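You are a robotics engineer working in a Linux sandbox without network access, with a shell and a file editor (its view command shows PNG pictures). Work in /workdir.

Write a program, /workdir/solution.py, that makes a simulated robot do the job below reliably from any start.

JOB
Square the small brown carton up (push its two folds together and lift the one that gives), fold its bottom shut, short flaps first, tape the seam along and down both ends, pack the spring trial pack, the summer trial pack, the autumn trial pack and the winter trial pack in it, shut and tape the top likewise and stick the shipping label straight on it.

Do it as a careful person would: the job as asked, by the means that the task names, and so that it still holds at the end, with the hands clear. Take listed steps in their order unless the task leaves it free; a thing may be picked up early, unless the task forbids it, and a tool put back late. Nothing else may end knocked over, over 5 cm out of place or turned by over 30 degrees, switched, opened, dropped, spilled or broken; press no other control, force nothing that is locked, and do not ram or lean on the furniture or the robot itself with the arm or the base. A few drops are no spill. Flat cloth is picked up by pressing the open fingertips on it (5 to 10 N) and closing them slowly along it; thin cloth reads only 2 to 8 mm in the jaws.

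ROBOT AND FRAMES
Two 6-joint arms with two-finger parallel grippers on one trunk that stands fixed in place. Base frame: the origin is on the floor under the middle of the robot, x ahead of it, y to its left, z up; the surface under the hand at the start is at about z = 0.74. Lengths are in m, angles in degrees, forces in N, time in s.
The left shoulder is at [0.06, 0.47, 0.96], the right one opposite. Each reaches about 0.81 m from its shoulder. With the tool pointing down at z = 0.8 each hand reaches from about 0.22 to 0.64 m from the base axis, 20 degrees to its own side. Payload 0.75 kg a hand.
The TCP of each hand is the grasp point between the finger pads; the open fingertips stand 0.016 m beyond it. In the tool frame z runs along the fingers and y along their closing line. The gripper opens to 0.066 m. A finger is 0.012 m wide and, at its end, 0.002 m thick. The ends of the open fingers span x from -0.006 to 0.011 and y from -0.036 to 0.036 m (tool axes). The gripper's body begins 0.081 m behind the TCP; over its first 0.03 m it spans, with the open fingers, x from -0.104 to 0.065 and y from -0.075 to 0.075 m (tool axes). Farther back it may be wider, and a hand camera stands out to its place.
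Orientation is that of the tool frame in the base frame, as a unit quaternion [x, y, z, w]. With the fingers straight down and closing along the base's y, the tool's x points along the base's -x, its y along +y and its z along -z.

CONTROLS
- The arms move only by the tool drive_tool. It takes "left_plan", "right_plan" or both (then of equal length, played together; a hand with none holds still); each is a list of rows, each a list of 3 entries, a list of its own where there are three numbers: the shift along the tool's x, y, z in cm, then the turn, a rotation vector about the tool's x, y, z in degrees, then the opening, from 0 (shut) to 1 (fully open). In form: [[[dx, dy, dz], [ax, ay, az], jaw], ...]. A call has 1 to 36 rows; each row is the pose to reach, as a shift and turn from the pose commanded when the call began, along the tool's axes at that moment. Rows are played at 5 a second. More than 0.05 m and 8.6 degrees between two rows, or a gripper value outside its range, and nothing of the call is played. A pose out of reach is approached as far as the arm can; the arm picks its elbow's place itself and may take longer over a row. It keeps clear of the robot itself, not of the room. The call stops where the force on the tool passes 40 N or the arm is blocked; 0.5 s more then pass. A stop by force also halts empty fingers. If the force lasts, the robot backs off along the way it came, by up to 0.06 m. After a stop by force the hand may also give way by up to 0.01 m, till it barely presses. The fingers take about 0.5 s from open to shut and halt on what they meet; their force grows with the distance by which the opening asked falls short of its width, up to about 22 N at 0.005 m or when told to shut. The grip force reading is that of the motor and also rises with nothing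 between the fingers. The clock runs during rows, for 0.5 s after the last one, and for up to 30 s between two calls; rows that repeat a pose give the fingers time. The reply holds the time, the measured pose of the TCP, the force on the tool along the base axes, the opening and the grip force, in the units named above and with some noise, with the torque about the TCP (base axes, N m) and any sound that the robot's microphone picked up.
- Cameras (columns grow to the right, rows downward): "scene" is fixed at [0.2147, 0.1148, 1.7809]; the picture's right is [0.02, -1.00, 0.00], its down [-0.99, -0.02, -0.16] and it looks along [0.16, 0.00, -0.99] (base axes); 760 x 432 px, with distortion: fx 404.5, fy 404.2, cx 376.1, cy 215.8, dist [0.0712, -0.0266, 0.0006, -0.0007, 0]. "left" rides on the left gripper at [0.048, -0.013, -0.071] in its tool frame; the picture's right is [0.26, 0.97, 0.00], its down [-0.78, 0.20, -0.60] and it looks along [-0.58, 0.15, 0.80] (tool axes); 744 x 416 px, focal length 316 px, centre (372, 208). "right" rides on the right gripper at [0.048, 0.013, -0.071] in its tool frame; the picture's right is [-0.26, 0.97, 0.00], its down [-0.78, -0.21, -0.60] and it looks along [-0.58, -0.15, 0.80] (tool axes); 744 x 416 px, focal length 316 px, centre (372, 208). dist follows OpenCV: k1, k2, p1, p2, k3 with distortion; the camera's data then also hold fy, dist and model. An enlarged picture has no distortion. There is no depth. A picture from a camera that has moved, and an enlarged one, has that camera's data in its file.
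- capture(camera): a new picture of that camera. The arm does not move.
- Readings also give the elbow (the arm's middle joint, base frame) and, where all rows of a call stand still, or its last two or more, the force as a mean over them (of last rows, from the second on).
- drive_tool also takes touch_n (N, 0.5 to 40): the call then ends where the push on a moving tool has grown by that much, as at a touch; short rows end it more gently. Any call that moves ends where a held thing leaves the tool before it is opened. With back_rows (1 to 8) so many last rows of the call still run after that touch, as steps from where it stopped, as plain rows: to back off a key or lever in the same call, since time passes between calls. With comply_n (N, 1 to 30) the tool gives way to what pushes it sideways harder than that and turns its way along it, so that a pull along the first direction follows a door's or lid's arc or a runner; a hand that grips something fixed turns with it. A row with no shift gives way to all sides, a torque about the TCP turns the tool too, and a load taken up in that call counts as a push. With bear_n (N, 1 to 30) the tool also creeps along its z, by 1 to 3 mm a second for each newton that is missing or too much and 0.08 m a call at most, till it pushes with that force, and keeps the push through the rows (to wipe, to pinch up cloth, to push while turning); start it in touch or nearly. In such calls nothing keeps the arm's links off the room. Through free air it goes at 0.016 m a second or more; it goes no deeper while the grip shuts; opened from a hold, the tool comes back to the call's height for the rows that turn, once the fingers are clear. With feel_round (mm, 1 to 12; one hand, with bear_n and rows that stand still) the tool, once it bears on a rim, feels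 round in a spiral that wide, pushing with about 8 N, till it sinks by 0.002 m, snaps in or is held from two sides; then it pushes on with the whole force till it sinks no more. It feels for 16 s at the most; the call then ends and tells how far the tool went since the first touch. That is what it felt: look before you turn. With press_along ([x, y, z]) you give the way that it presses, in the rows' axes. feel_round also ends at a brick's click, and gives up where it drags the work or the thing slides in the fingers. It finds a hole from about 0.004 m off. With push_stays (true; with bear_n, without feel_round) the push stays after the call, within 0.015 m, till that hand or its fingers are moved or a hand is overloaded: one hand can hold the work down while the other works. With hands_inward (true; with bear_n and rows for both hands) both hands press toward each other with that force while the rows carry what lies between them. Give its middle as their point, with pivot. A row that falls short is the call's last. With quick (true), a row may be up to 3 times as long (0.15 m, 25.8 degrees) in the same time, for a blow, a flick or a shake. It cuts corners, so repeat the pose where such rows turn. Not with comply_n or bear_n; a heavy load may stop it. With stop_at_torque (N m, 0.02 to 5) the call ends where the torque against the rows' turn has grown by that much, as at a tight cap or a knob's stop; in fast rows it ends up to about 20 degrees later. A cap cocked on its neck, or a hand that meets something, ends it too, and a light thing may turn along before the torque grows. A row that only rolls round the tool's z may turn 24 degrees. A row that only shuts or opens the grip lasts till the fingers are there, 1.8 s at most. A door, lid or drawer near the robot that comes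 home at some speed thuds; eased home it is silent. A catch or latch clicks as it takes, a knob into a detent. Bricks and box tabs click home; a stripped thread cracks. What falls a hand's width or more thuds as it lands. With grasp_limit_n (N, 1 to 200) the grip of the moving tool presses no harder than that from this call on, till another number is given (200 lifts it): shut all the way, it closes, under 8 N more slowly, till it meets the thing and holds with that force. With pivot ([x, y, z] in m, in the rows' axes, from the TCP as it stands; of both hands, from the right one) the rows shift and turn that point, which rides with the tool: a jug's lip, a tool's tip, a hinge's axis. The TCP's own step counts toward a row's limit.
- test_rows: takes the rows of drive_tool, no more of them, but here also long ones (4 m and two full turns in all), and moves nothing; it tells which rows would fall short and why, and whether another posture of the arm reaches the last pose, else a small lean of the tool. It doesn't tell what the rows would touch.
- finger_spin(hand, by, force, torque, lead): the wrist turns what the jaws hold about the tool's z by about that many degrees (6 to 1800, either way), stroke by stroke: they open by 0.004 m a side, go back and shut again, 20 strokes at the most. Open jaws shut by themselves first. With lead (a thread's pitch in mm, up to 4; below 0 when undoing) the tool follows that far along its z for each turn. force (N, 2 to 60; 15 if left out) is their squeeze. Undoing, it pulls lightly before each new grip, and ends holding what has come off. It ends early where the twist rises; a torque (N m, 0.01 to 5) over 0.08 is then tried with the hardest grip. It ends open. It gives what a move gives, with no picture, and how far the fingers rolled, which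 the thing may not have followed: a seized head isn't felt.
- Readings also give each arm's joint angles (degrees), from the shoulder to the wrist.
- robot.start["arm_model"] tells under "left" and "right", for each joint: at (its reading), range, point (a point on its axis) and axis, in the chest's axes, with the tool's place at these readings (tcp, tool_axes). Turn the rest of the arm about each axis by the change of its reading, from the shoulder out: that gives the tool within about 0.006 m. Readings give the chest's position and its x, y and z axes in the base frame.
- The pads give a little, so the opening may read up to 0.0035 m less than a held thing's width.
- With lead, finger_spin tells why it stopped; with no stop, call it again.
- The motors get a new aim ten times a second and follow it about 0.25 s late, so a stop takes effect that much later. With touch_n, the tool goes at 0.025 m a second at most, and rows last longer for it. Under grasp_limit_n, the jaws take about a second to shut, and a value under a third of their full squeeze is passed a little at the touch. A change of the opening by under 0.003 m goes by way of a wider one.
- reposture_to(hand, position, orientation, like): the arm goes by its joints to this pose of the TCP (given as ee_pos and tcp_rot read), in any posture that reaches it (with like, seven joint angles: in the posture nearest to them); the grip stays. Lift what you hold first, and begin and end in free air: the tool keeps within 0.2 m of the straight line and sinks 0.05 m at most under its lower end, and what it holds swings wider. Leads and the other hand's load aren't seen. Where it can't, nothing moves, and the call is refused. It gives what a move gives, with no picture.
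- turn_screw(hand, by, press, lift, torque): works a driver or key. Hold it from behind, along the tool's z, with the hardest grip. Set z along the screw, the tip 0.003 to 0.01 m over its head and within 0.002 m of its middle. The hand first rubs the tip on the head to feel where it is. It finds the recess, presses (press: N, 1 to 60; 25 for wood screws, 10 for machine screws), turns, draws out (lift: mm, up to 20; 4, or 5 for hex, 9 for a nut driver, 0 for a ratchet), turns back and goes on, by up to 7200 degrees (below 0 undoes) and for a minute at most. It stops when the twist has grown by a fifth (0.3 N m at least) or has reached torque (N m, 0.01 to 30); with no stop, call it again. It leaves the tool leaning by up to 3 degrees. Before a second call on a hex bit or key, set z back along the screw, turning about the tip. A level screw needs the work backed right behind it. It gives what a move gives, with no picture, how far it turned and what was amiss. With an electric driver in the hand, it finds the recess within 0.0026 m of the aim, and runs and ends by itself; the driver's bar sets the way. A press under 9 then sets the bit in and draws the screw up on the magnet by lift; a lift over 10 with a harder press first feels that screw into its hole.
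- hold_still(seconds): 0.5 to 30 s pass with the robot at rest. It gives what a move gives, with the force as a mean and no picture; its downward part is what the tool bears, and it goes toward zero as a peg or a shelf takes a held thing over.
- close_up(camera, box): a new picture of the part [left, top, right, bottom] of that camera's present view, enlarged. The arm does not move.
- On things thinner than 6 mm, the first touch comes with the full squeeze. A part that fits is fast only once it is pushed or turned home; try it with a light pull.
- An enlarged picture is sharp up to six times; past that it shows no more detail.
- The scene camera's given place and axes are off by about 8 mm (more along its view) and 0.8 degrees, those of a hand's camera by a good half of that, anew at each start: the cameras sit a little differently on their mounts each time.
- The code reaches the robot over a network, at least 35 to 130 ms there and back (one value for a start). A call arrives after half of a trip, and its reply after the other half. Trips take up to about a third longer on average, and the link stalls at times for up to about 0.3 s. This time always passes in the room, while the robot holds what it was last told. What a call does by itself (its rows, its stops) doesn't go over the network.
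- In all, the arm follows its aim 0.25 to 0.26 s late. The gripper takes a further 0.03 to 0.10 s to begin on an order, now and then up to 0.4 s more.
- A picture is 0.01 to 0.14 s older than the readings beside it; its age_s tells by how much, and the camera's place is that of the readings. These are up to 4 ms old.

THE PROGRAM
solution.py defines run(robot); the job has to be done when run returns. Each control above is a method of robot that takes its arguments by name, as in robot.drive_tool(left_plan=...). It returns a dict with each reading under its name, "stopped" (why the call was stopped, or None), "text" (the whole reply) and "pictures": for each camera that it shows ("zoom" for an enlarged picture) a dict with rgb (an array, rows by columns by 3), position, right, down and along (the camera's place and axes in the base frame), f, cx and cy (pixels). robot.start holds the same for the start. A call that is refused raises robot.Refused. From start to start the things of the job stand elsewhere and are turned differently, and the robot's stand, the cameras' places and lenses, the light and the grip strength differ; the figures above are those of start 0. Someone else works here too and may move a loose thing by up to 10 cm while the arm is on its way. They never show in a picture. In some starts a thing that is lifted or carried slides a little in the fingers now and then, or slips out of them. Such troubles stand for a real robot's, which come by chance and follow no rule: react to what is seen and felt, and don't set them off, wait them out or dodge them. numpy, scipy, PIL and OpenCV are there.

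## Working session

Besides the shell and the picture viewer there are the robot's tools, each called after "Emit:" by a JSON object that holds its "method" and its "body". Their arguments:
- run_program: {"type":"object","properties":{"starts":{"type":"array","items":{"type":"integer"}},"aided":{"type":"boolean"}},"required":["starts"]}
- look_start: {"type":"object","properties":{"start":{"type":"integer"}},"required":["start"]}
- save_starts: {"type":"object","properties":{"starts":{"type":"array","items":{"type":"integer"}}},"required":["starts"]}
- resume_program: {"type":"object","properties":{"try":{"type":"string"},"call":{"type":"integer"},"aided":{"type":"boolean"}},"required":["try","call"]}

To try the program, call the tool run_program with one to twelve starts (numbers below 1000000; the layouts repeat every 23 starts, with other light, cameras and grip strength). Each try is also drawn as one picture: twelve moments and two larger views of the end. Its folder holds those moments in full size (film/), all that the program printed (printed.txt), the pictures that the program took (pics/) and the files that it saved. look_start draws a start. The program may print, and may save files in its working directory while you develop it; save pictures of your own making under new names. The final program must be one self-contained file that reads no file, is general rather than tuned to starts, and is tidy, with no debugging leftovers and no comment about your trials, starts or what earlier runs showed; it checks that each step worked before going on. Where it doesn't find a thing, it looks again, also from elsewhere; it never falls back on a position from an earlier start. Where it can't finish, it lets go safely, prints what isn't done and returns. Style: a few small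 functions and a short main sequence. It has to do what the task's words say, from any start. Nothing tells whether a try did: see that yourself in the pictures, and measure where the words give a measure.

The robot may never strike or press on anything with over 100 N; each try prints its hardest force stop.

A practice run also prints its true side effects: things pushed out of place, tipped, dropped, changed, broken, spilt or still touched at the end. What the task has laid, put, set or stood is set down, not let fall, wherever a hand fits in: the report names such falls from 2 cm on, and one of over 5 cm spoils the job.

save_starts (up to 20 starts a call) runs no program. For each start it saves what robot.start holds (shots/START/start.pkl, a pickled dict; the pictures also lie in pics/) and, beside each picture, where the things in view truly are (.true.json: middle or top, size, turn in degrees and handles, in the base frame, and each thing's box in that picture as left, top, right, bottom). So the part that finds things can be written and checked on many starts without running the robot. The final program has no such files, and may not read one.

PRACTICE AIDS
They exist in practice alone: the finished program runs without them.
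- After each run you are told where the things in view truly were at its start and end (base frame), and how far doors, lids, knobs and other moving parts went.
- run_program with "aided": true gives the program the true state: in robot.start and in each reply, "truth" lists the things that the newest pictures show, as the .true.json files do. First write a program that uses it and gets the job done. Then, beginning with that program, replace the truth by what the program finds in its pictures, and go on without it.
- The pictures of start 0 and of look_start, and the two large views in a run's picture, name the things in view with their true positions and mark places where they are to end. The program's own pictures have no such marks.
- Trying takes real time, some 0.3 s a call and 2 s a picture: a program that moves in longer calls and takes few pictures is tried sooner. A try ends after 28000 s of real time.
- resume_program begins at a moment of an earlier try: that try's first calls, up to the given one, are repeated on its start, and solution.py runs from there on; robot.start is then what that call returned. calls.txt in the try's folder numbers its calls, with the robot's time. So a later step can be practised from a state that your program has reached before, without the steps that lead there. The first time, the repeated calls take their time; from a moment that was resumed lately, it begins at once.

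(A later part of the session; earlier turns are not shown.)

```bash
cd /workdir; cat src/rig.py
```

```text
# ------------------------------------------------------------------ motion

def lowest(T):
    """Height of the lowest point of a hand."""
    return apply(T, np.vstack([BODY, TIP * Z]))[:, 2].min()


class Rig:
    """The robot, moved by true poses in the base frame."""

    def __init__(self, robot):
        self.robot, self.last, self.load = robot, robot.start, None
        self.bias = {s: np.zeros(6) for s in SIDES}       # true joint angles less their readings
        self.rest = {s: finger([0.27, -0.43 * mirror(s), 1.02], 0, 10) for s in SIDES}
        self.sent = {s: self.reading(s) for s in SIDES}
        self.jaw = {s: float(np.clip(round(self.width(s) / JAW, 1), 0, 1)) for s in SIDES}

    @property
    def aim(self):
        return {s: self.true(s, T) for s, T in self.sent.items()}

    def true(self, side, T):
        return biased(side, T, self.bias[side], self.angles(side))

    def reading(self, side):
        T = shift(self.last[side + "_ee_pos"])
        T[:3, :3] = Rotation.from_quat(self.last[side + "_tcp_rot"]).as_matrix()
        return T

    def pose(self, side):
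        return self.true(side, self.reading(side))

    def angles(self, side):
        return np.delete(np.array(self.last[side + "_joint angles"], float), 2)

    def width(self, side):
        return self.last[side + "_gripper_width"]

    def force(self, side):
        return np.array(self.last[side + "_ft_force"])

    def legs(self, side, ways, step, angle):
        """Start, end, number of rows and opening for each of the ways: a pose, an opening, both, or None to wait."""
        A, jaw, q, legs = self.sent[side], self.jaw[side], self.angles(side), []
        for way in ways:
            B, jaw = way if isinstance(way, tuple) else (None, jaw if way is None else way) if np.ndim(way) == 0 else (way, jaw)
            if B is not None:
                worst, q = follow(side, between(A, B, 0.03, 7), q); self.warn(side, worst, B, q)
            B = A if B is None else biased(side, B, -self.bias[side], q)
            legs.append((A, B, len(between(A, B, step, angle)), jaw))
            A = B
        return legs

    def warn(self, *a):
        pass

    def move(self, left=None, right=None, step=0.03, angle=7.0, **options):
        """Take one or both hands through their ways, in step with each other. Returns False if stopped early."""
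        plans = {s: w if isinstance(w, list) else [w] for s, w in zip(SIDES, (left, right)) if w is not None}
        count = max(len(w) for w in plans.values())
        legs = {s: self.legs(s, w + [None] * (count - len(w)), step, angle) for s, w in plans.items()}
        rows = {s: [] for s in plans}
        for k in range(count):
            n = max(legs[s][k][2] for s in plans)
            for s in plans:
                A, B, _, jaw = legs[s][k]
                rows[s] += [(T, jaw) for T in between(A, B, step, angle, n)]
        total = len(next(iter(rows.values())))
        size = int(np.ceil(total / np.ceil(total / 36)))
        return all(self.play({s: r[k:k + size] for s, r in rows.items()}, options) for k in range(0, total, size))

    def go(self, side, *ways, **options):
        return self.move(**{side: list(ways)}, **options)

    def glide(self, jaw=None, rate=8.0, **goals):
        """Go through free air to a goal (pose, joint angles) for one or both hands, turning all joints evenly."""
        starts = {s: joints(s, self.aim[s], self.angles(s)) for s in goals}
        starts = {s: self.angles(s) if q is None else q for s, q in starts.items()}
        if any(margin(q) < 0 for _, q in goals.values()):
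            raise Failed("a pose is out of reach")
        count = max(np.abs(q - starts[s]).max() / rate for s, (_, q) in goals.items())
        for _ in range(2):
            count, paths = int(count + 1), {}
            for s, (T, q) in goals.items():
                path = [links(s, p)[2] for p in np.linspace(starts[s], q, count + 1)]
                paths[s] = [lifted(P, max(0, min(lowest(path[0]), lowest(T)) - lowest(P))) for P in path[:-1]] + [T]
            count *= max([1] + [len(between(A, B, 0.0042, 0.79)) / 10 for path in paths.values() for A, B in zip(path, path[1:])])
        self.move(**{s: [(T, self.jaw[s] if jaw is None else jaw) for T in path[1:]] for s, path in paths.items()}, step=0.045, angle=8.3)

    def fly(self, left=None, right=None, jaw=None):
        self.glide(jaw, **{s: (T, posture(s, T)) for s, T in zip(SIDES, (left, right)) if T is not None})

    def play(self, rows, options):
        plans = {}
        for s, r in rows.items():
            steps = [(inv(self.sent[s]) @ T, jaw) for T, jaw in r]
            plans[s + "_plan"] = [[(100 * D[:3, 3]).tolist(), rotvec(D).tolist(), float(jaw)] for D, jaw in steps]
        self.last = self.robot.drive_tool(**plans, **options)
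        text, why = self.last["text"], self.last["stopped"]
        stopped, before = "out of reach" in text or why, self.aim
        for s, r in rows.items():
            self.sent[s], self.jaw[s] = self.reached(s, r) if stopped else r[-1]
        if stopped and "row's line" not in text:
            self.sent.update({s: self.reading(s) for s in (SIDES if why else rows)})
        short = np.array(re.findall(r"row (\d+): [^;]*; short by ([\d.]+) m and ([\d.]+) degrees", text), float).reshape(-1, 3)
        if why and "held thing left" in why:
            if self.load and "(%s hand" % self.load[0] in why:
                load, self.load = self.load[1], None
                raise Slipped(load + " has slipped out of the fingers")
            return self.resume(rows, int(re.search(r"row (\d+)", why).group(1)) - 1, before, options)
        if len(short) and not why and (short[:, 1:] < [0.012, 7]).all() and short[0, 0] > (len(r) > 1):
            return short[0, 0] == len(r) or self.resume(rows, int(short[0, 0]), {}, options)
        if stopped and not options.get("touch_n"):
            raise Stopped(why or "a pose is out of reach")
        return not stopped

    def resume(self, rows, done, others, options):
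        rest = {s: [(self.true(s, T), jaw) for T, jaw in r[done:] or r[-1:]] for s, r in rows.items()}
        return self.move(**{**others, **rest}, **options)

    def reached(self, side, rows):
        """The point of the rows' path nearest to where the tool stopped."""
        now, A, near = self.reading(side), self.sent[side], []
        for B, jaw in rows:
            near += [(T, jaw) for T in [A] + between(A, B, 0.001, 0.5)]
            A = B
        return min(near, key=lambda r: np.linalg.norm(r[0][:3, 3] - now[:3, 3]) + 0.002 * np.linalg.norm(rotvec(inv(r[0]) @ now)))

    def look(self, camera, box=None):
        if box is None:
            return self.robot.capture(camera=camera)["pictures"][camera]
        return self.robot.close_up(camera=camera, box=box)["pictures"]["zoom"]

    def repose(self, side, T, q):
        """Go to a pose by the joints, ending in the posture nearest to the joint angles q."""
        T = biased(side, T, -self.bias[side], q)
        self.last = self.robot.reposture_to(hand=side, position=T[:3, 3].tolist(), like=np.insert(q, 2, 0).tolist(),
                                            orientation=Rotation.from_matrix(T[:3, :3]).as_quat().tolist())
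        self.sent[side] = T
```

```bash
cd /workdir; sed -n 1,420p src/job.py
```

```text
# ------------------------------------------------------------ shared moves

OPENING = (0.405, -0.06, -93, 0.13)    # x, y, heading and least distance from the table's edge: for the flat carton,
FOLDING = (0.34, 0.005, -86, 0.07)     # for work on its flaps
TAPING = (0.38, -0.113, -42, 0.11)     # and along its seam


def site(eye, x, y, yaw, room):
    return place(max(x, eye.edge + room), y, yaw)


def inward(side):
    """Heading, in the carton's frame, from a hand's own end of the carton to its middle."""
    return 90 + 90 * mirror(side)


def both(rig, pose, *ways, **options):
    """Move both hands alike; pose(side, *way) gives a hand's pose and opening for each of the ways."""
    rig.move(**{s: [pose(s, *way) for way in ways] for s in SIDES}, **options)


def feel(rig, side, way, force=6):
    """Move until something is touched; False if nothing is."""
    return not rig.go(side, shift(way) @ rig.aim[side], step=0.004, touch_n=force)


def bear(rig, force, tries=7, **ways):
    """Push on with one or both hands, each along its own way, until they read this force; returns what was added to the aims."""
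    start = dict(rig.aim)
    for _ in range(tries):
        missing = {s: min(10, force + rig.force(s) @ way) for s, way in ways.items()}
        missing = {s: m for s, m in missing.items() if not -5 < m < 2.5}
        if not missing:
            break
        rig.move(**{s: pushing(rig, s, rig.aim[s], 0.7 * m * ways[s]) for s, m in missing.items()}, step=0.006)
    return {s: shift(rig.aim[s][:3, 3] - start[s][:3, 3]) for s in ways}


def pushing(rig, side, T, force):
    """Where to aim for a hand that is held at T to exert this force."""
    return shift(give(side, rig.angles(side), force)) @ T


def settle(rig, side, T, tolerance=0.002):
    """Bring the measured pose to T by aiming off; returns that offset, which also holds for poses nearby."""
    for _ in range(4):
        error = T[:3, 3] - rig.pose(side)[:3, 3]
        twisted = rotvec(T @ inv(rig.pose(side)))
        if np.linalg.norm(error) < tolerance and np.linalg.norm(twisted) < 2.5:
            break
        A = twist([0, 0, 0, *(0.7 * twisted)]) @ rig.aim[side]
        A[:3, 3] = rig.aim[side][:3, 3] + 0.9 * error
        rig.go(side, A)
    return rig.aim[side] @ inv(T)


def park(rig, *sides):
    rig.fly(**{s: rig.rest[s] for s in sides or SIDES}, jaw=1.0)


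def let_go(rig):
    """Set down what is carried, ease the fingers open, draw both hands back and park them."""
    if rig.load:
        side, rig.load = rig.load[0], None
        feel(rig, side, (TABLE - rig.pose(side)[2, 3]) * Z, 8)
    back = {s: rig.pose(s) @ shift(0, 0, -0.05) for s in SIDES}
    for ways in ({s: (rig.pose(s), min(1.0, rig.width(s) / JAW + 0.25)) for s in SIDES}, back,
                 {s: lifted(T, max(0.0, 1.03 - T[2, 3])) for s, T in back.items()}):
        try:
            rig.move(**ways, step=0.012)
        except Stopped:
            continue
    for s in SIDES:
        rig.repose(s, rig.rest[s], posture(s, rig.rest[s]))
    park(rig)


def persist(rig, eye, step, *arguments, tries=3):
    """Do a step; where it goes wrong, let go and start it afresh from what is then seen."""
    for left in reversed(range(tries)):
        try:
            return step(rig, eye, *arguments)
        except (Failed, rig.robot.Refused) as trouble:
            print("%s: %s" % (step.__name__.replace("_", " "), trouble))
            let_go(rig)
            if not left:
                raise


def approach(rig, find, T, above, jaw=1.0):
    """Bring both hands to above(side, T) and look again, following the thing if it has been moved."""
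    for _ in range(4):
        rig.fly(**{s: above(s, T) for s in SIDES}, jaw=jaw)
        T, before = find(), T
        if close(T, before, 0.015, 6):
            return T
    raise Failed("the carton does not stay where it was seen")


def get_bearings(rig, eye):
    eye.choose_rest()
    park(rig)
    eye.calibrate(eye.show("left") + eye.show("right"))
    eye.find_edge()
    for s in SIDES:
        eye.trim_wrist(s)


# ------------------------------------------------------------------- packs

def outline(P, size, n=5):
    """Points all over the footprint of a thing."""
    grid = np.linspace(-0.5, 0.5, n)
    return apply(P, [[a * size[0], b * size[1], 0] for a in grid for b in grid])


def gap(P, size, points):
    """Least distance from the points to a block that stands at P."""
    p = apply(inv(P), points) - [0, 0, size[2] / 2]
    return np.linalg.norm(np.maximum(np.abs(p) - np.array(size) / 2, 0), axis=1).min()


def strain(T, others=()):
    """How hard a pose is for the left arm: zero in the middle of its range and well clear of other things."""
    q, body = posture("left", T), apply(T, BODY)
    room = min([body[:, 2].min() - TABLE] + [gap(P, size, body) for P, size in others])
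    if margin(q) < 2 or room < 0.004:
        return np.inf
    return max(0, 45 - q[2]) + max(0, 25 - margin(q)) + max(0, 20 - q[4]) + 0.03 * abs(q[5]) + max(0, 30 - 1500 * room)


def easiest(P, grips, others=()):
    """Of grips (cost, pose in the pack's frame), the pose that suits the arm best, and what it costs in all."""
    best = None, np.inf
    for cost, grip in sorted(grips, key=lambda g: g[0]):
        if cost < best[1]:
            cost += max(strain(P @ grip, others), strain(lifted(P @ grip @ shift(0, 0, -0.075), 0.05)))
            best = (grip, cost) if cost < best[1] else best
    return best


def any_grips(size):
    return [(0.4 * abs(lean) + 1.5 * abs(tilt) + 300 * abs(off),
             turn(Z, way) @ shift(off, 0, size[2] - 0.004) @ turn(X, tilt) @ turn(Y, 180 - lean))
            for way in (90, -90) for lean in range(-49, 50, 7) for tilt in (0, -6, 6, -11, 11, -16, 16) for off in (0, -0.022, 0.022)]


def packing_grips(size):
    """Upright and off the pack's middle, so that the gripper's body fits between the carton's short flaps."""
    return [(0, turn(Z, way) @ shift(0.022, 0, size[2]) @ turn(Y, 180)) for way in (90, -90)]


def take_pack(rig, eye, name, grips, others, found=None):
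    """Lift a pack with the left hand; returns its size and the grip."""
    def over(P, back):
        return P @ grip @ shift(0, 0, -back)

    for _ in range(4):
        P, size = found or eye.pack(name)
        grip = easiest(P, grips(size), others)[0]
        if grip is None:
            raise Failed("the %s pack is out of reach" % name)
        rig.fly(lifted(over(P, 0.075), 0.05), jaw=1.0)
        rig.go("left", over(P, 0.075))
        if eye.pack_stays(name, P, size):
            break
        rig.go("left", lifted(rig.aim["left"], 0.05))
        park(rig, "left")
        found = None
    else:
        raise Failed("the %s pack does not stay where it was seen" % name)
    settle(rig, "left", over(P, 0.04))
    if feel(rig, "left", 0.04 * over(P, 0)[:3, 2], 14):
        raise Failed("a finger has come down on the %s pack" % name)
    rig.go("left", 0.0)
    if abs(rig.width("left") - size[0]) > 0.008:
        raise Failed("the %s pack is not between the fingers" % name)
    rig.load = "left", "the %s pack" % name
    rig.go("left", lifted(over(P, 0), 0.03), lifted(over(P, 0.06), 0.07), step=0.015)
    return size, grip


def free_spot(eye, others, size, grip):
    """A place on the left of the table with room for the fingers, from where the pack can be packed."""
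    points = np.vstack([outline(P, s) for P, s in others])

    def room(P):
        x, y, _ = outline(P, size, 2).T
        return min(gap(P, size + [0.035, 0, 0], points), x.min() - eye.edge, 0.485 - y.max(), y.min() - 0.185)

    def worth(P):
        return 2000 * min(room(P), 0.025) - strain(P @ grip, others) - easiest(P, packing_grips(size), others)[1]

    spots = [place(x, y, yaw) for x in np.arange(0.27, 0.6, 0.02) for y in np.arange(0.22, 0.46, 0.02) for yaw in range(-180, 180, 30)]
    return max(sorted(spots, key=room)[-300:], key=worth)


def set_aside(rig, eye, name):
    """Move a pack that lies where the carton needs room, or that cannot be packed from where it lies."""
    (P, size), others = eye.pack(name), eye.obstacles(name)
    if outline(P, size, 2)[:, 1].min() > 0.18 and easiest(P, packing_grips(size), others)[1] < 45:
        return
    size, grip = take_pack(rig, eye, name, any_grips, others, (P, size))
    grip = tool(grip[:3, 3], grip[:3, 2] * [0, 1, 1], y=X * np.sign(grip[0, 1]))
    T = free_spot(eye, others, size, grip) @ grip
    rig.fly(lifted(T, 0.12))
    rig.go("left", lifted(T, 0.02), step=0.02)
    settle(rig, "left", lifted(T, 0.02), 0.004)
    feel(rig, "left", -0.03 * Z)
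    rig.load = None
    rig.go("left", 1.0)
    rig.go("left", lifted(rig.aim["left"], 0.1), step=0.025)
    park(rig, "left")


def spread_flap(rig, eye):
    """Bend the far long flap outward, while the other hand holds the near one, so that the gripper fits in."""
    def at(side, B, out, z, jaw=0.4):
        return B @ finger([0, -mirror(side) * (HINGE[1] + out), z], inward(side), 25 if side == "right" else 38, 180), jaw

    B, (_, far) = eye.box(OPEN)
    if far < -12:
        return
    B = approach(rig, lambda: eye.box(OPEN)[0], B, lambda s, B: at(s, B, 0, 0.14)[0])
    for far, near, step in (([(0, 0.09, 1), (0, 0.048, 1)], [(0, 0.09, 1), (0, 0.028, 1)], 0.015),
                            ([(0.012, 0.047), (0.042, 0.038), (0.066, 0.022), (0.066, 0.022)], [(0.012, 0.028), (0.038, 0.028), (0.045, 0.028)], 0.008),
                            ([(0.042, 0.038), (0.022, 0.046), (0.022, 0.12, 0.8)], [(0.02, 0.028), (0, 0.03), (0, 0.12, 0.8)], 0.012)):
        rig.move([at("left", B, *w) for w in far], [at("right", B, *w) for w in near], step=step)
    park(rig)
    if eye.box(OPEN)[1][1] > -10:
        raise Failed("the long flap has not stayed open")


def put_in(rig, eye, name):
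    """Set a pack on the lower of the two piles at the carton's ends."""
    piles = {end: sum(height for e, height in eye.packed.values() if e == end) for end in (1, -1)}
    end, B = min(piles, key=piles.get), eye.box(OPEN)[0]
    size, _ = take_pack(rig, eye, name, packing_grips, eye.obstacles(name))
    low, eye.packed[name] = 0.004 - HEIGHT + piles[end] + size[2], (end, size[2])

    def at(u, z):
        v, lean = np.interp(z, [-0.047, 0.013], [0.002, 0.014]), np.interp(z, [0.06, 0.14], [0, 14])
        return B @ shift(0, v, z) @ turn([0.5, -1, 0], lean) @ turn(Z, 90 + 90 * end) @ shift(0.022 - u, 0, 0) @ turn(Y, 180)

    rig.go("left", lifted(rig.aim["left"], 0.09), step=0.025)
    rig.fly(at(0.035, 0.15))
    off = settle(rig, "left", at(0.035, 0.135), 0.003)
    rig.go("left", off @ at(0.035, low + 0.09), off @ at(0.035, low + 0.055), step=0.018)
    rig.go("left", off @ at(0.058, low + 0.048), off @ at(0.058, low + 0.02), off @ at(0.058, low), None, step=0.01)
    rig.load = None
    rig.go("left", 1.0)
    rig.go("left", off @ at(0.056, low + 0.03), off @ at(0.04, low + 0.06), off @ at(0.04, 0.14), step=0.02)
    park(rig, "left")


def pack(rig, eye, name):
    if name in eye.packed and eye.in_carton(name):
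        return
    eye.packed.pop(name, None)
    put_in(rig, eye, name)
    if not eye.in_carton(name):
        raise Failed("the %s pack is not in the carton" % name)


# --------------------------------------------------- squaring the carton up

def drag_flat(rig, eye):
    """Press on the flat carton with both hands and slide it to where it is opened."""
    goal = site(eye, *OPENING)
    for _ in range(5):
        C = eye.tube(changed=True)[0]
        if close(C, goal, 0.02, 6):
            return C
        by = wrap(heading(goal[:3, 0]) - heading(C[:3, 0]))
        by = np.clip(1.1 * by + np.clip(by, -4, 4), -56, 56)                  # the soft arms fall short

        def at(side, C, t, z):
            a, b = apply(C, [0.075, 0, 0.012]), apply(goal, [0.075, 0, 0.012])
            toward = 90 * mirror(side) + by * (t - 0.5)
            return finger(a + t * (b - a) + [-0.1 * cosd(toward), -0.1 * sind(toward), z], 50 * mirror(side), 25)

        C = approach(rig, lambda: eye.tube()[0], C, lambda s, C: at(s, C, 0, 0.1), 0.0)
        both(rig, at, (C, 0, 0.008))
        off = bear(rig, 15, left=-Z, right=-Z)
        both(rig, lambda s, t: off[s] @ at(s, C, t, 0.008), *[(t,) for t in np.linspace(0, 1, 7)], (1,), step=0.012)
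        both(rig, at, (C, 1, 0.1))
        park(rig)
    raise Failed("the flat carton has not followed the hands")


def fingertip(rig, side):
    """Where the outer fingertip of a hand at a fold is read to be."""
    return apply(rig.pose(side), [0, -mirror(side) * rig.width(side) / 2, TIP])


def table_level(rig, *sides):
    """Touch the table; returns the height above it that is then read for the fingertips."""
    bear(rig, 12, **{s: -Z for s in sides})
    level = {s: fingertip(rig, s)[2] - TABLE for s in sides}
    if max(level.values()) > 0.015:
        raise Failed("the table is not under the fingers")
    return level


def close_in(rig, pose, heights, along):
    """Slant down and inward in short steps, so that no joint sticks, until both fingertips meet the folds at these heights.

    Returns the heights and the distance from the folds that were then aimed at."""
    aims = {s: z + 0.003 for s, z in heights.items()}
    rig.move(**{s: [pose(s, 0.03, z + 0.016), pose(s, 0.042, z + 0.014), pose(s, 0.034, z)] for s, z in aims.items()}, step=0.012)
    for out in (0.028, 0.022, 0.016, *np.arange(0.01, -0.024, -0.005)):
        errors = {s: TABLE + z - fingertip(rig, s)[2] for s, z in heights.items()}
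        aims = {s: np.clip(z + np.clip(0.7 * errors[s], -0.005, 0.0015), heights[s] - 0.01, heights[s] + 0.006) for s, z in aims.items()}
        rig.move(**{s: pose(s, out, z) for s, z in aims.items()}); log("   in %.3f" % out, *[np.round([1000 * (aims[s] - heights[s]), 1000 * (fingertip(rig, s)[2] - TABLE - heights[s]), rig.force(s) @ along], 1) for s in SIDES], np.linalg.norm(fingertip(rig, "left") - fingertip(rig, "right")).round(4))
        if out < 0.012 and (rig.force("right") - rig.force("left")) @ along > 11:
            return aims, out
    raise Failed("a finger has slipped over its fold")


def push_folds(rig, eye):
    """Push the two folds together and lift the right one, which gives; the carton then stays a little open."""
    def pad(C, out, z, lean=30, rolled=0.0):
        """The left hand's outer finger at the left fold; rolling takes the other finger out of the wall's way."""
        T = finger([-LENGTH / 2 - out - 0.005 * rolled, 0, z], -20 * rolled, lean, 80 * rolled - 90)
        return C @ T @ shift(0, -JAW / 2, 0), 1.0

    def lift(C, out, z, angle=0):
        p = [LENGTH / 2 + WIDTH * cosd(angle) + out, 0, WIDTH * sind(angle) - 0.0003 * angle + z]
        return C @ finger(p, 180, np.interp(angle, [28, 50], [8, 25]), 90), 0.0

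    def beside(side, C, out, z):
        return (pad if side == "left" else lift)(C, out, z)

    def squeeze(*ways):
        """Each way is the angle, the force and the left hand's attitude; returns how far apart the folds then are."""
        plans = {"left": [], "right": []}
        for angle, force, *attitude in ways:
            D = C @ shift(WIDTH / 2 * (1 - cosd(min(angle, 42))), 0, 0)
            down = 5 if attitude else 0.2 * force
            for s, (T, jaw), F in (("left", pad(D, 0, aims["left"], *attitude), force * C[:3, 0] - down * Z),
                                   ("right", lift(D, 0, aims["right"], angle), -force * C[:3, 0])):
                plans[s].append((pushing(rig, s, off[s] @ T, F), jaw))
        rig.move(**plans, step=0.007, angle=6)
        return np.linalg.norm(fingertip(rig, "left") - fingertip(rig, "right"))

    C = approach(rig, lambda: eye.tube()[0], drag_flat(rig, eye), lambda s, C: beside(s, C, 0.024, 0.1)[0], 0.0)
    both(rig, beside, (C, 0.024, 0.008))
    level = table_level(rig, *SIDES); log(level)
    for height in (0.004, 0.005, 0.003):                  # the fold gives only if it is pushed between its two layers
        heights = {"left": level["left"] + height, "right": level["right"] + 0.0045}
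        aims, out = close_in(rig, lambda s, out, z: beside(s, C, out, z), heights, C[:3, 0])
        off = {s: shift(mirror(s) * (out + 0.012) * C[:3, 0]) for s in SIDES}
        squeeze((0, 14))
        off = {s: T @ off[s] for s, T in bear(rig, 19, 2, left=C[:3, 0] - 0.2 * Z, right=-C[:3, 0]).items()}; log("h", fingertip(rig, "left")[2] - TABLE - level["left"], *[off[s][:3, 3] for s in SIDES]); eye.note(0)
        if (rig.force("right") - rig.force("left")) @ C[:3, 0] < 24:
            raise Failed("a finger has slipped over its fold")
        flat = np.linalg.norm(fingertip(rig, "left") - fingertip(rig, "right"))
        now = squeeze((10, 14), (21, 14)); log("span", flat, flat - now); eye.note(21)
        if now < flat - 0.002:
            break
        squeeze((10, 10), (0, 4), (0, -8))
    else:
        raise Failed("the fold has not given")
    force = 7
    for ways in ([(22, 30 - 7 * t, t) for t in np.linspace(0, 1, 6)], [(32, 23, 1)], [(44, 25, 1)], [(56, 31, 1)], [(68, 36, 1)], [(80, 38, 1)]):
        squeeze(*[(angle, force, *attitude) for angle, *attitude in ways]); eye.note(ways[0][0]); log("      force", round(force, 1))
        force += 0.7 * (6 + 70 / ways[0][0] - rig.force("right") @ C[:3, 0])
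    squeeze((60, force - 5, 36, 1), (42, force - 7, 33, 1))
    C = C @ shift(0.019, 0, 0)
    rig.move([pad(C, out, z, 30, 1) for out, z in ((0.01, 0.005), (0.03, 0.02), (0.04, 0.11))],
             [lift(C, *way) for way in ((0.008, 0, 28), (0.035, 0.006, 22), (0.035, 0.09, 22))], step=0.015)
    park(rig)


def overbend(rig, eye, C, start):
    """Raise the right fold between the open fingers and, bearing down on it, swing the carton well past square."""
    def brace(C, out, z):
        return C @ finger([-LENGTH / 2 - out, 0, z], -10, 38, -60), 0.0

    def astride(C, angle, drop, out=0.0):
        steep = max(angle, 60)
        u = LENGTH / 2 + WIDTH * cosd(angle) - min(drop, 0.027) * cosd(steep) / sind(steep)
        return C @ finger([u + out, 0, max(0.025, WIDTH * sind(angle) - drop)], 180, 30, 90) @ shift(0, JAW / 2, 0)

    def beside(side, C, z):
        return brace(C, 0.016, z) if side == "left" else (astride(C, start, 0.038 - z, 0.035), 1.0)

    def swing(force, *ways):
        rig.go("right", *[pushing(rig, "right", off @ astride(C, *way), -force * C[:3, 0]) for way in ways], step=0.008)

    C, off = approach(rig, lambda: eye.tube()[0], C, lambda s, C: beside(s, C, 0.1)[0]), np.eye(4)
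    both(rig, beside, (C, 0.008))
    table_level(rig, "left")
    C = C @ shift(-0.012, 0, 0)
    swing(7, *[(angle, 0.017) for angle in (start, 35, 48, 60) if angle >= start])
    for _ in range(8):
        u, _, z = apply(inv(C), fingertip(rig, "right")) - apply(inv(C), fingertip(rig, "left"))
        angle = heading([u - LENGTH, z]); eye.note(round(angle))
        if angle > 84:
            break
        off = shift((rig.aim["right"][:3, 3] - astride(C, angle, 0.017)[:3, 3]) * [1, 1, 0])
        swing(0, (min(angle + 12, 91), 0.017))
    else:
        raise Failed("the walls do not come upright")
    swing(0, (88, 0.03))
    off = bear(rig, 19, right=-Z)["right"] @ shift(off[:3, 3] / 2); eye.note(90)
    top = fingertip(rig, "right")[2]
    rig.go("left", brace(C, 0.04, 0.015), brace(C, 0.11, 0.11), step=0.015); eye.note(91)
    for angle in (104, 116, 124, 131, 137, 143):          # the walls stop dead at 135 degrees
        swing(0, (angle - 4, 0.03), (angle, 0.03)); eye.note(angle); log("    sunk", top - fingertip(rig, "right")[2])
        if top - fingertip(rig, "right")[2] > 0.036:
            break
        off = bear(rig, 18, 1, right=-Z)["right"] @ off
    off = np.eye(4)
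    swing(0, (120, 0.027), (100, 0.02, 0.005), (80, 0.01, 0.015), (80, -0.05, 0.03))
    park(rig)
```

```bash
cd /workdir; sed -n 421,833p src/job.py
```

```text
def square_up(rig, eye):
    C, angle = eye.tube(changed=True)
    if angle < 9:
        push_folds(rig, eye)
        C, angle = eye.tube(changed=True)
    elif angle < 45 and not close(C, site(eye, *OPENING), 0.05, 18):
        drag_flat(rig, eye)
        C, angle = eye.tube()
    if 9 <= angle < 65:
        overbend(rig, eye, C, angle)
        C, angle = eye.tube(changed=True)
    if angle < 65:
        raise Failed("the carton has sprung back")


def stand_up(rig, eye):
    """Take the squared carton by its two near short flaps and stand it up with these flaps on top."""
    def middle():
        C, angle = eye.tube()
        return C @ shift(0.085 * cosd(angle), 0, 0.076)

    def grip(side, M, back=0.0, jaw=0.0):
        lean = np.interp(eye.edge, [0.27, 0.315], [55, 68])
        return M @ finger([mirror(side) * 0.11, -0.095, 0.015], 90 + 12 * mirror(side), lean) @ shift(0, 0, -back), jaw

    M = approach(rig, middle, middle(), lambda s, M: grip(s, lifted(M, 0.1), 0.07)[0])
    both(rig, grip, (lifted(M, 0.022), 0.045, 1.0))
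    both(rig, grip, (lifted(M, 0.005), 0, 1.0), step=0.012)
    rig.move(0.0, 0.0)
    if min(rig.width(s) for s in SIDES) < 0.001:
        raise Failed("a short flap is not between the fingers")
    foot = FLAP + HEIGHT / 2
    goal = shift(0, -0.018, foot) @ site(eye, *FOLDING) @ turn(Z, -3)
    swing = [lifted(T, TABLE + 0.03 + foot * sind(a) + WIDTH / 2 * cosd(a) - T[2, 3]) @ turn(X, -a)
             for T, a in zip(between(M, goal, 1, 1, 6), range(15, 91, 15))]
    both(rig, grip, (lifted(M, 0.04),), *[(T,) for T in swing], step=0.015, angle=5)
    eye.standing = lifted(goal, UPSIDE_DOWN - foot)
    both(rig, grip, (lifted(goal, 0.003) @ turn(X, -90),), step=0.008)
    rig.move(1.0, 1.0)
    both(rig, grip, (shift(-0.012, 0, 0.05) @ goal @ turn(X, -82), 0.015, 1.0), step=0.015)
    park(rig)


def stand_on_end(rig, eye):
    if eye.standing is None:
        stand_up(rig, eye)
    eye.box(OPEN)


# -------------------------------------------------------- moving the carton

def upright(B):
    return B[2, 3] < TABLE + UPRIGHT + 0.01


def bring(rig, eye, state, goal, reach=0.02, angle=7):
    """Pinch the carton by its end walls and shift it until it stands at the goal; returns where it stands."""
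    squeeze, up = (0.02, 0.006) if eye.packed else (0.013, 0.015)

    def pinch(side, B, inset, up=0.0):
        lean, swing, roll = (42, np.interp(eye.edge, [0.26, 0.32], [15, 26]), 180) if side == "right" else (30, 0, 0)
        wall = [mirror(side) * (HINGE[0] + BOARD / 2 - inset), 0, 0]
        return B @ shift(0, 0, up - HEIGHT / 2) @ turn(X, swing) @ finger(wall, inward(side), lean, roll)

    B = eye.box(state)[0]
    goal = aim = lifted(site(eye, *goal), B[2, 3] - TABLE)
    for _ in range(3):
        if close(B, goal, reach, angle):
            return B
        B = approach(rig, lambda: eye.box(state)[0], B, lambda s, B: pinch(s, B, -0.04, 0.11))
        both(rig, pinch, (B, -0.025))
        both(rig, pinch, (B, squeeze), step=0.008)
        both(rig, pinch, *[(T, squeeze, up) for T in [B] + between(B, aim, 1, 10)], (aim, squeeze), step=0.012, angle=5)
        both(rig, pinch, (aim, 0), (aim, -0.028), step=0.008)
        both(rig, pinch, (aim, -0.028, 0.1))
        park(rig)
        B = eye.box(state, aim)[0]
        aim = shift(np.clip(goal[:3, 3] - B[:3, 3], -0.02, 0.02) / 2) @ goal
    if not close(B, goal, 2 * reach, 2 * angle):
        raise Failed("the carton has not followed the hands")
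    return B


def roll_over(rig, eye):
    """Pinch the end walls between the shut fingertips, lift the carton and roll it onto its taped bottom."""
    def pinch(side, M, angle, inset=0.018):
        wall = [mirror(side) * (HINGE[0] + BOARD / 2 - inset), 0, 0]
        return M @ turn(X, -angle) @ finger(wall, inward(side), 90 - 38 * cosd(angle), 90 * mirror(side))

    B = bring(rig, eye, SHUT, FOLDING)
    B = approach(rig, lambda: eye.box(SHUT)[0], B, lambda s, B: pinch(s, lifted(B, 0.044), 0, -0.045), 0.0)
    start, end = B @ shift(0, -0.003, -0.061), shift(-0.005, 0.035, 0.07) @ site(eye, *FOLDING)
    high = lifted(end, 0.105)
    both(rig, pinch, (start, 0, -0.025))
    both(rig, pinch, (start, 0), step=0.008)
    both(rig, pinch, (lifted(start, 0.025), 0), (high, 0), step=0.02)
    both(rig, pinch, *[(high, a) for a in np.linspace(0, 180, 27)[1:]], angle=8.5)
    eye.standing = lifted(end, UPRIGHT - 0.07)
    both(rig, pinch, (lifted(end, 0.03), 180), step=0.02)
    both(rig, pinch, (end, 180), (end, 180, 0), (end, 180, -0.025), step=0.008)
    both(rig, pinch, (lifted(end, 0.17), 180, -0.05))
    park(rig)


def turn_over(rig, eye):
    if not upright(eye.standing):
        roll_over(rig, eye)
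    if eye.tape_on_top(eye.box(OPEN)[0]).mean() > 0.7:
        eye.standing = lifted(eye.standing, UPSIDE_DOWN - UPRIGHT)
        raise Failed("the carton has not turned with the hands")


# ------------------------------------------------------------------- flaps

def edge_grip(side, B, angle, u=0.085, jaw=0.0):
    """A hand on its own end of a long flap that is folded by the angle: the left takes the far flap."""
    m = mirror(side)
    return B @ shift(0, -m * HINGE[1], 0) @ turn(X, -m * angle) @ finger([m * u, 0, 0.05], inward(side), 78, 180), jaw


def fold_short_flaps(rig, eye, B, give):
    """Push both short flaps down; the right hand, astride the near long flap, then rolls that over them."""
    def left(B, u, z, jaw=1.0):
        return B @ finger([-u, 0.03 - jaw * JAW / 2, z], 0, 55, 180), jaw

    def right(B, u, z, jaw=1.0, angle=0):
        return B @ shift(0, -HINGE[1], z) @ turn(X, -angle) @ finger([u, 0, 0.0003 * angle], 180, 48, 180), jaw

    def push(side, B, a, up=0.0, out=0.0):
        u, z = HINGE[0] + out - 0.04 * sind(a) + 0.004 * cosd(a), 0.04 * cosd(a) + 0.004 * sind(a) - 0.005
        return (left if side == "left" else right)(B, u, z + up)

    B = approach(rig, lambda: eye.box(OPEN)[0], B, lambda s, B: push(s, B, 0, 0.09, 0.035)[0])
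    both(rig, push, (B, 0, 0.01, 0.025))
    both(rig, push, (B, 0, 0.008), (B, 25, 0.005), (B, 50), (B, 75, -0.002), (B, 90, -0.01), step=0.008); eye.note("short")
    rig.move([left(B, 0.07, -0.011, j) for j in (0.8, 0.6, 0.4, 0.2, 0, 0)] + [left(B, 0.066, -0.018 - give, 0)],
             [right(B, 0.073, -0.007 - give, j) for j in (0.85, 0.7, 0.55, 0.4, 0.25, 0.16)] + [right(B, 0.074, -0.012 - give, 0.16)], step=0.008)
    rig.go("right", right(B, 0.074, -0.015 - give, 0.16, 32), right(B, 0.074, -0.01 - give, 0.16, 50), 0.05, step=0.008, angle=5); eye.note("tucked")
    rig.go("left", left(B, 0.085, 0.015, 0), left(B, 0.14, 0.04, 0), step=0.015)
    return B, [right(B, 0.074, -0.012 - give, 0.12, 34), right(B, 0.074, -0.005, 0.16, 18), right(B, 0.08, 0.012, 0.4, 18)]


def fold_long_flaps(rig, eye, B, far, unroll):
    """Roll both long flaps down by their ends, so that their creases give."""
    def grips(side, *angles):
        return [edge_grip(side, B, a) for a in angles]

    rig.go("left", edge_grip("left", B, far, 0.145, 0.8), step=0.015)
    rig.go("left", edge_grip("left", B, far, jaw=0.8), 0.0, step=0.012)
    if not 0.001 < rig.width("left") < 0.012:
        raise Failed("the far long flap is not between the fingers")
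    rig.go("left", *grips("left", *np.linspace(far, 42, 5)[1:]), step=0.008, angle=6)
    rig.move(grips("left", 50, 55), unroll + [edge_grip("right", B, 18, 0.088, 0.55), 0.0], step=0.012); eye.note("out")
    rig.move(grips("left", 55, 55, 55, 65, 75, 88), grips("right", 20, 35, 50, 62, 74, 88), step=0.008, angle=6); eye.note("near")
    both(rig, edge_grip, (B, 65), (B, 42), (B, 40, 0.085, 0.35), (B, 40, 0.145, 0.35), step=0.012)
    rig.move(**{s: (lifted(edge_grip(s, B, 20, 0.15)[0], 0.05), 1.0) for s in SIDES})
    park(rig)


def fold_flaps(rig, eye):
    """Fold the flaps that are on top, the short ones first; the long ones spring back halfway and hold them."""
    bring(rig, eye, OPEN, FOLDING, 0.05, 14)
    B, (_, far) = eye.box(OPEN)
    B, unroll = fold_short_flaps(rig, eye, B, 0.0 if upright(B) else 0.006)
    fold_long_flaps(rig, eye, B, far, unroll)
    if min(eye.box(FOLDED)[1]) < 26:
        raise Failed("the flaps have not stayed folded")


# -------------------------------------------------------------------- tape

def gun_grip(G):
    """The pose and posture that take the gun's handle, turned a little where that keeps the wrist off its limits."""
    options = []
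    for by in range(-20, 21, 4):
        T = turn(Z, by, apply(G, HANDLE)) @ G @ holding(42)
        for near in ([0, 0, 90, 50, -30, 130], [0, 0, 90, 130, 30, 50]):
            q = [np.array(near, float)]
            for h in (0, 0.04, 0.08, 0.12):
                q.append(joints("right", lifted(T, h), q[-1]) if q[-1] is not None else None)
            if q[-1] is not None and q[1][3] > 0 and q[1][5] > -10:
                options.append((min(20, *[min(margin(p), abs(p[4])) for p in q[1:]]) - 0.4 * abs(by), T, q[3]))
    if not options:
        raise Failed("the tape gun is out of reach")
    return max(options, key=lambda o: o[0])[1:]


def holding(droop):
    """The tool's pose in the gun's frame."""
    return tool(HANDLE, [sind(droop), 0, -cosd(droop)], x=X)


def take_gun(rig, eye):
    """Lift the tape gun by its handle; returns the pose in which it lay, one clear of the table, and the joint angles there."""
    for _ in range(4):
        G = eye.gun()
        T, q = gun_grip(G)
        rig.repose("right", lifted(T, 0.08), q)
        if eye.gun_stays(G):
            break
        rig.repose("right", rig.rest["right"], posture("right", rig.rest["right"]))
    else:
        raise Failed("the tape gun does not stay where it was seen")
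    settle(rig, "right", lifted(T, 0.05))
    rig.go("right", lifted(rig.aim["right"], -0.045), step=0.012)
    settle(rig, "right", T)
    rig.go("right", 0.0); eye.note("grasp")
    if not 0.017 < rig.width("right") < 0.027:
        raise Failed("the tape gun's handle is not between the fingers")
    rig.load, away = ("right", "the tape gun"), (T[:3, 3] - shoulder("right")) * [1, 1, 0]
    high = shift(0.2 * Z - unit(away) * max(0, np.linalg.norm(away) - 0.4)) @ T
    rig.go("right", lifted(T, 0.06), step=0.01)
    rig.go("right", high, step=0.02)
    return T, high, rig.angles("right")


def return_gun(rig, T, high, q):
    rig.glide(right=(high, joints("right", high, q)), rate=6)
    rig.go("right", lifted(T, 0.08), lifted(T, 0.04), step=0.02)
    rig.load = None
    rig.go("right", lifted(T, -0.003), None, step=0.006)
    rig.go("right", 1.0)
    rig.go("right", lifted(T, 0.12), step=0.015)
    rig.repose("right", rig.rest["right"], posture("right", rig.rest["right"]))


class Roller:
    """The tape gun in the right hand, steered by its roller in the carton's frame."""

    def __init__(self, rig, B):
        self.rig, self.B, self.held = rig, B, inv(holding(45)) @ shift(0.004, 0, 0)
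        self.sag, self.off = np.array([0, 0, 0.012]), np.zeros(3)         # how far to aim off: in free air, and on the carton
        self.stuck = 0                                                    # lengths of tape heard to unroll since it last tore

    def pose(self, p, pitch):
        """The tool's pose that has the roller at p and the gun pitched forward by so many degrees."""
        return self.B @ shift(p) @ turn(Y, pitch) @ tool([0, 0, 0], -Y, x=-Z) @ shift(-ROLLER) @ inv(self.held)

    def now(self):
        return apply(inv(self.B) @ self.rig.pose("right") @ self.held, ROLLER)

    def go(self, T, step):
        self.rig.go("right", T, step=step, angle=6)
        for sound in re.findall(r"\b(?:rip|snap)\b", self.rig.last["text"]):
            self.stuck = self.stuck + 1 if sound == "rip" else 0

    def to(self, u, z, pitch, tries=0, step=0.012):
        """Go through free air to a place in the seam's plane, correcting for the arm's sag."""
        for k in range(tries + 1):
            self.go(self.pose(self.sag + [u, 0, z], pitch), step); self.note()
            error = [u, 0, z] - self.now()
            if np.abs(error).max() > 0.05:
                raise Failed("the tape gun is caught")
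            if np.abs(error).max() < 0.004 or k == tries:
                break
            self.sag = np.clip(self.sag + 0.7 * error, -0.025, 0.03)
        self.off = self.sag.copy()

    def press(self, p, pitch, normal, force):
        """Roll to the point p on a face of the carton, pressing on that face."""
        rig, q = self.rig, self.rig.angles("right")
        swing = unit(np.cross(Y, apply(inv(self.B) @ self.pose([0, 0, 0], pitch), [0, 0, 0])))
        swing = swing * (swing @ normal)                  # the gun gives way in the fingers, about them
        T = self.pose(p + self.off - 0.002 * force * swing, pitch)
        self.go(biased("right", T, yielding("right", q, -force * self.B[:3, :3] @ normal, apply(self.held, ROLLER)), q), 0.008)
        error = p - self.now()
        if normal @ Z:                                    # the top's height tells how far the gun stands out of the hand
            self.held = self.held @ shift(-np.clip(0.5 * error[2], -0.003, 0.003) * X)
        else:
            error -= 0.85 * max(0, error @ normal) * swing / (swing @ normal)
        self.off += 0.6 * (error - (error @ normal) * normal); self.note(p, error)

    def tape(self, normal, pitch, turns, lengths, least=0):
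        """Roll to and fro between these places on a face, ever harder, until so many lengths of tape have stuck."""
        for k, (a, b) in enumerate(zip(turns, turns[1:])):
            for t in np.linspace(a, b, 2 + int(abs(b - a) / 0.011)):
                self.press(np.array([t, 0, 0.0135] if normal @ Z else [0.125 * normal[0], 0, t]), pitch, normal, 11 + 2 * k)
                if self.stuck >= lengths:
                    return
            if least and self.stuck >= least and b < a:
                return
        raise Failed("the tape does not stick")

    def note(self, *a):
        pass


def hold_shut(rig, eye, B):
    """Press one long flap flat with each hand, then hold both with the left fingers astride the seam."""
    def press(side, B, v, z, jaw=0.0):
        m = mirror(side)
        return B @ (finger([0.03, -v, z], 165, 28, 180) if m > 0 else finger([-0.065, v, z], 0, 36)), jaw

    B = approach(rig, lambda: eye.box(FOLDED)[0], B, lambda s, B: press(s, B, 0.05, 0.11)[0], 0.0)
    both(rig, press, (B, 0.05, 0.06))
    both(rig, press, (B, 0.048, 0.03), (B, 0.041, 0.01), (B, 0.039, 0.002), step=0.007)
    bear(rig, 17, left=-Z, right=-Z); eye.note("pressed")
    rig.go("left", press("left", B, 0.036, 0.02), *[press("left", B, 0.036 * (1 - j), 0.02, j) for j in (0.25, 0.5, 0.75, 1)],
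           press("left", B, 0, -0.002, 1.0), step=0.008)
    bear(rig, 18, left=-Z)
    rig.go("right", press("right", B, 0.036, 0.01), press("right", B, 0.04, 0.09), step=0.015)
    park(rig, "right")
    B, flaps = eye.box(SHUT)
    if min(flaps) < 76:
        raise Failed("the long flaps are not pressed flat")
    return B


def lay_tape(rig, eye, gun):
    """Roll the tape up the right end wall, along the seam and down the left end wall."""
    gun.to(0.155, -0.02, 30, step=0.02)
    gun.to(0.141, -0.054, 30, 1)
    gun.tape(X, 30, (-0.054, 0, -0.06, 0), 3)
    gun.stuck = 0
    gun.to(0.142, -0.008, 28)
    gun.to(0.135, 0.028, 15)
    gun.to(0.1, 0.028, -10, 1)
    gun.tape(Z, -10, (0.1, 0.012, 0.104, 0.012), 12, 5)
    rig.go("left", lifted(rig.aim["left"], 0.07), step=0.008)
    aside = gun.B @ finger([-0.03, 0.052, 0.015], -65, 50)
    rig.go("left", (lifted(aside, 0.025), 0.0))
    settle(rig, "left", aside)
    rig.go("left", lifted(rig.aim["left"], -0.03), step=0.006)
    bear(rig, 18, left=-Z); eye.note("half", gun)
    gun.tape(Z, -10, (0.008, -0.106, 0.106, -0.108), 12)
    gun.stuck = 0
    gun.to(-0.112, 0.028, -30)
    gun.to(-0.143, 0.012, -62)
    gun.to(-0.141, -0.012, -62, 1); eye.note("round", gun)
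    gun.tape(-X, -62, (-0.012, -0.058, 0.002, -0.064), 3); eye.note("down", gun)
    gun.to(-0.15, gun.now()[2], -62)
    gun.to(-0.16, 0.07, -45, step=0.015)


def tape_seam(rig, eye):
    B = hold_shut(rig, eye, bring(rig, eye, FOLDED, TAPING, 0.018, 5))
    home, gun = take_gun(rig, eye), Roller(rig, B)
    try:
        T = gun.pose([0.17, 0, 0.05], 10)
        rig.glide(right=(T, joints("right", T, EASY)), rate=6)
        gun.held = inv(rig.pose("right")) @ eye.held_gun(rig.pose("right") @ gun.held)
        lay_tape(rig, eye, gun)
    finally:
        rig.go("left", lifted(rig.pose("left"), 0.08), step=0.012)
        park(rig, "left")
        if rig.load:
            u = gun.now()[0]
            gun.to(u + 0.02 * np.sign(u), 0.09, -20, step=0.02)
            gun.to(0.17, 0.07, 5, step=0.03)
            return_gun(rig, *home)
    B, flaps = eye.box(SHUT); log("  tape", ''.join('#' if t else '.' for t in eye.tape_on_top(B)))
    if min(flaps) < 80 or eye.tape_on_top(B).mean() < 0.9:
        raise Failed("the tape does not cover the seam")


# ------------------------------------------------------------------- label

def take_label(rig, eye):
    """Pinch the end of the label that stands out of the feeder and draw the label off."""
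    def pinch(L, x, z=0.0):
        return L @ finger([x - LABEL[0] / 2, 0, z], 0, 70, -90)

    L = eye.label()
    for _ in range(4):
        rig.fly(pinch(L, -0.05, 0.08), jaw=0.6)
        L, before = eye.label(), L
        if close(L, before, 0.015, 6):
            break
    rig.go("left", pinch(L, -0.025))
    off = settle(rig, "left", pinch(L, -0.025))
    rig.go("left", off @ pinch(L, 0.018), 0.0, step=0.01); eye.note("pinched")
    rig.go("left", off @ pinch(L, -0.045, 0.015), off @ pinch(L, -0.1, 0.06), off @ pinch(L, -0.11, 0.16), step=0.01)


def stick_label(rig, eye):
    """Lay the label along the top, hold it down with the right hand while the left lets go, and rub it on."""
    B = eye.box(SHUT)[0]
    L = B @ shift(0, 0.028, BOARD / 2)

    def hold(x, z):
        return L @ finger([0.018 - LABEL[0] / 2 + x, 0, z], 0, 70, -90)

    def rub(x, y, z, jaw=0.6):
        return L @ finger([x, y, z], 180, 25, 180), jaw

    take_label(rig, eye)
    rig.fly(hold(0.02, 0.1))
    off = settle(rig, "left", hold(0.02, 0.085)); eye.note("hover")
    rig.go("left", off @ hold(0.02, 0.06), off @ hold(0.006, 0.03), off @ hold(0, 0.008), step=0.006); eye.note("laid")
    rig.fly(right=rub(0.035, 0, 0.08)[0], jaw=0.6)
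    rig.go("right", rub(0.035, 0, 0.02))
    rig.go("right", rub(0.035, 0, -0.012), rub(0.015, 0, -0.012), step=0.006); eye.note("held")
    rig.go("left", 0.2, off @ hold(-0.04, 0.006), step=0.005); eye.note("out")
    rig.go("left", off @ hold(-0.1, 0.03), (off @ hold(-0.095, -0.03), 0.0), off @ hold(-0.072, -0.03), step=0.015); eye.note("alone")
    for jaw, start in ((0.6, 0.015), (0.25, 0.05), (0.95, 0.05)):
        rig.go("right", rub(start, 0, -0.012, jaw), rub(-0.058, 0, -0.012, jaw), rub(-0.058, 0, 0.025, jaw), rub(0.05, 0, 0.025, jaw), step=0.01); eye.note("rubbed")
    rig.move([off @ hold(-0.1, -0.03), off @ hold(-0.1, 0.1)], rub(0.05, 0, 0.08))
    park(rig); eye.note("end")
    B = eye.box(SHUT)[0]
    L = eye.fit_label(eye.view(block(B, [LENGTH, WIDTH, 0])), B @ shift(0, 0.028, BOARD / 2), 0.01)
    if L is None:
        raise Failed("the label is not on the carton")
    print("The label lies %.1f degrees off the carton's length." % abs(heading((inv(B) @ L)[:3, 0])))


# --------------------------------------------------------------------- job

STEPS = ([("getting the bearings", get_bearings)] + [("making room", set_aside, name) for name in PACKS]
         + [("squaring the carton up", square_up), ("standing it on end", stand_on_end),
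            ("folding the bottom", fold_flaps), ("taping the bottom", tape_seam),
            ("turning it over", turn_over), ("opening the top", spread_flap)]
         + [("packing the %s pack" % name, pack, name) for name in PACKS]
         + [("folding the top", fold_flaps), ("taping the top", tape_seam), ("sticking the label on", stick_label)])
```

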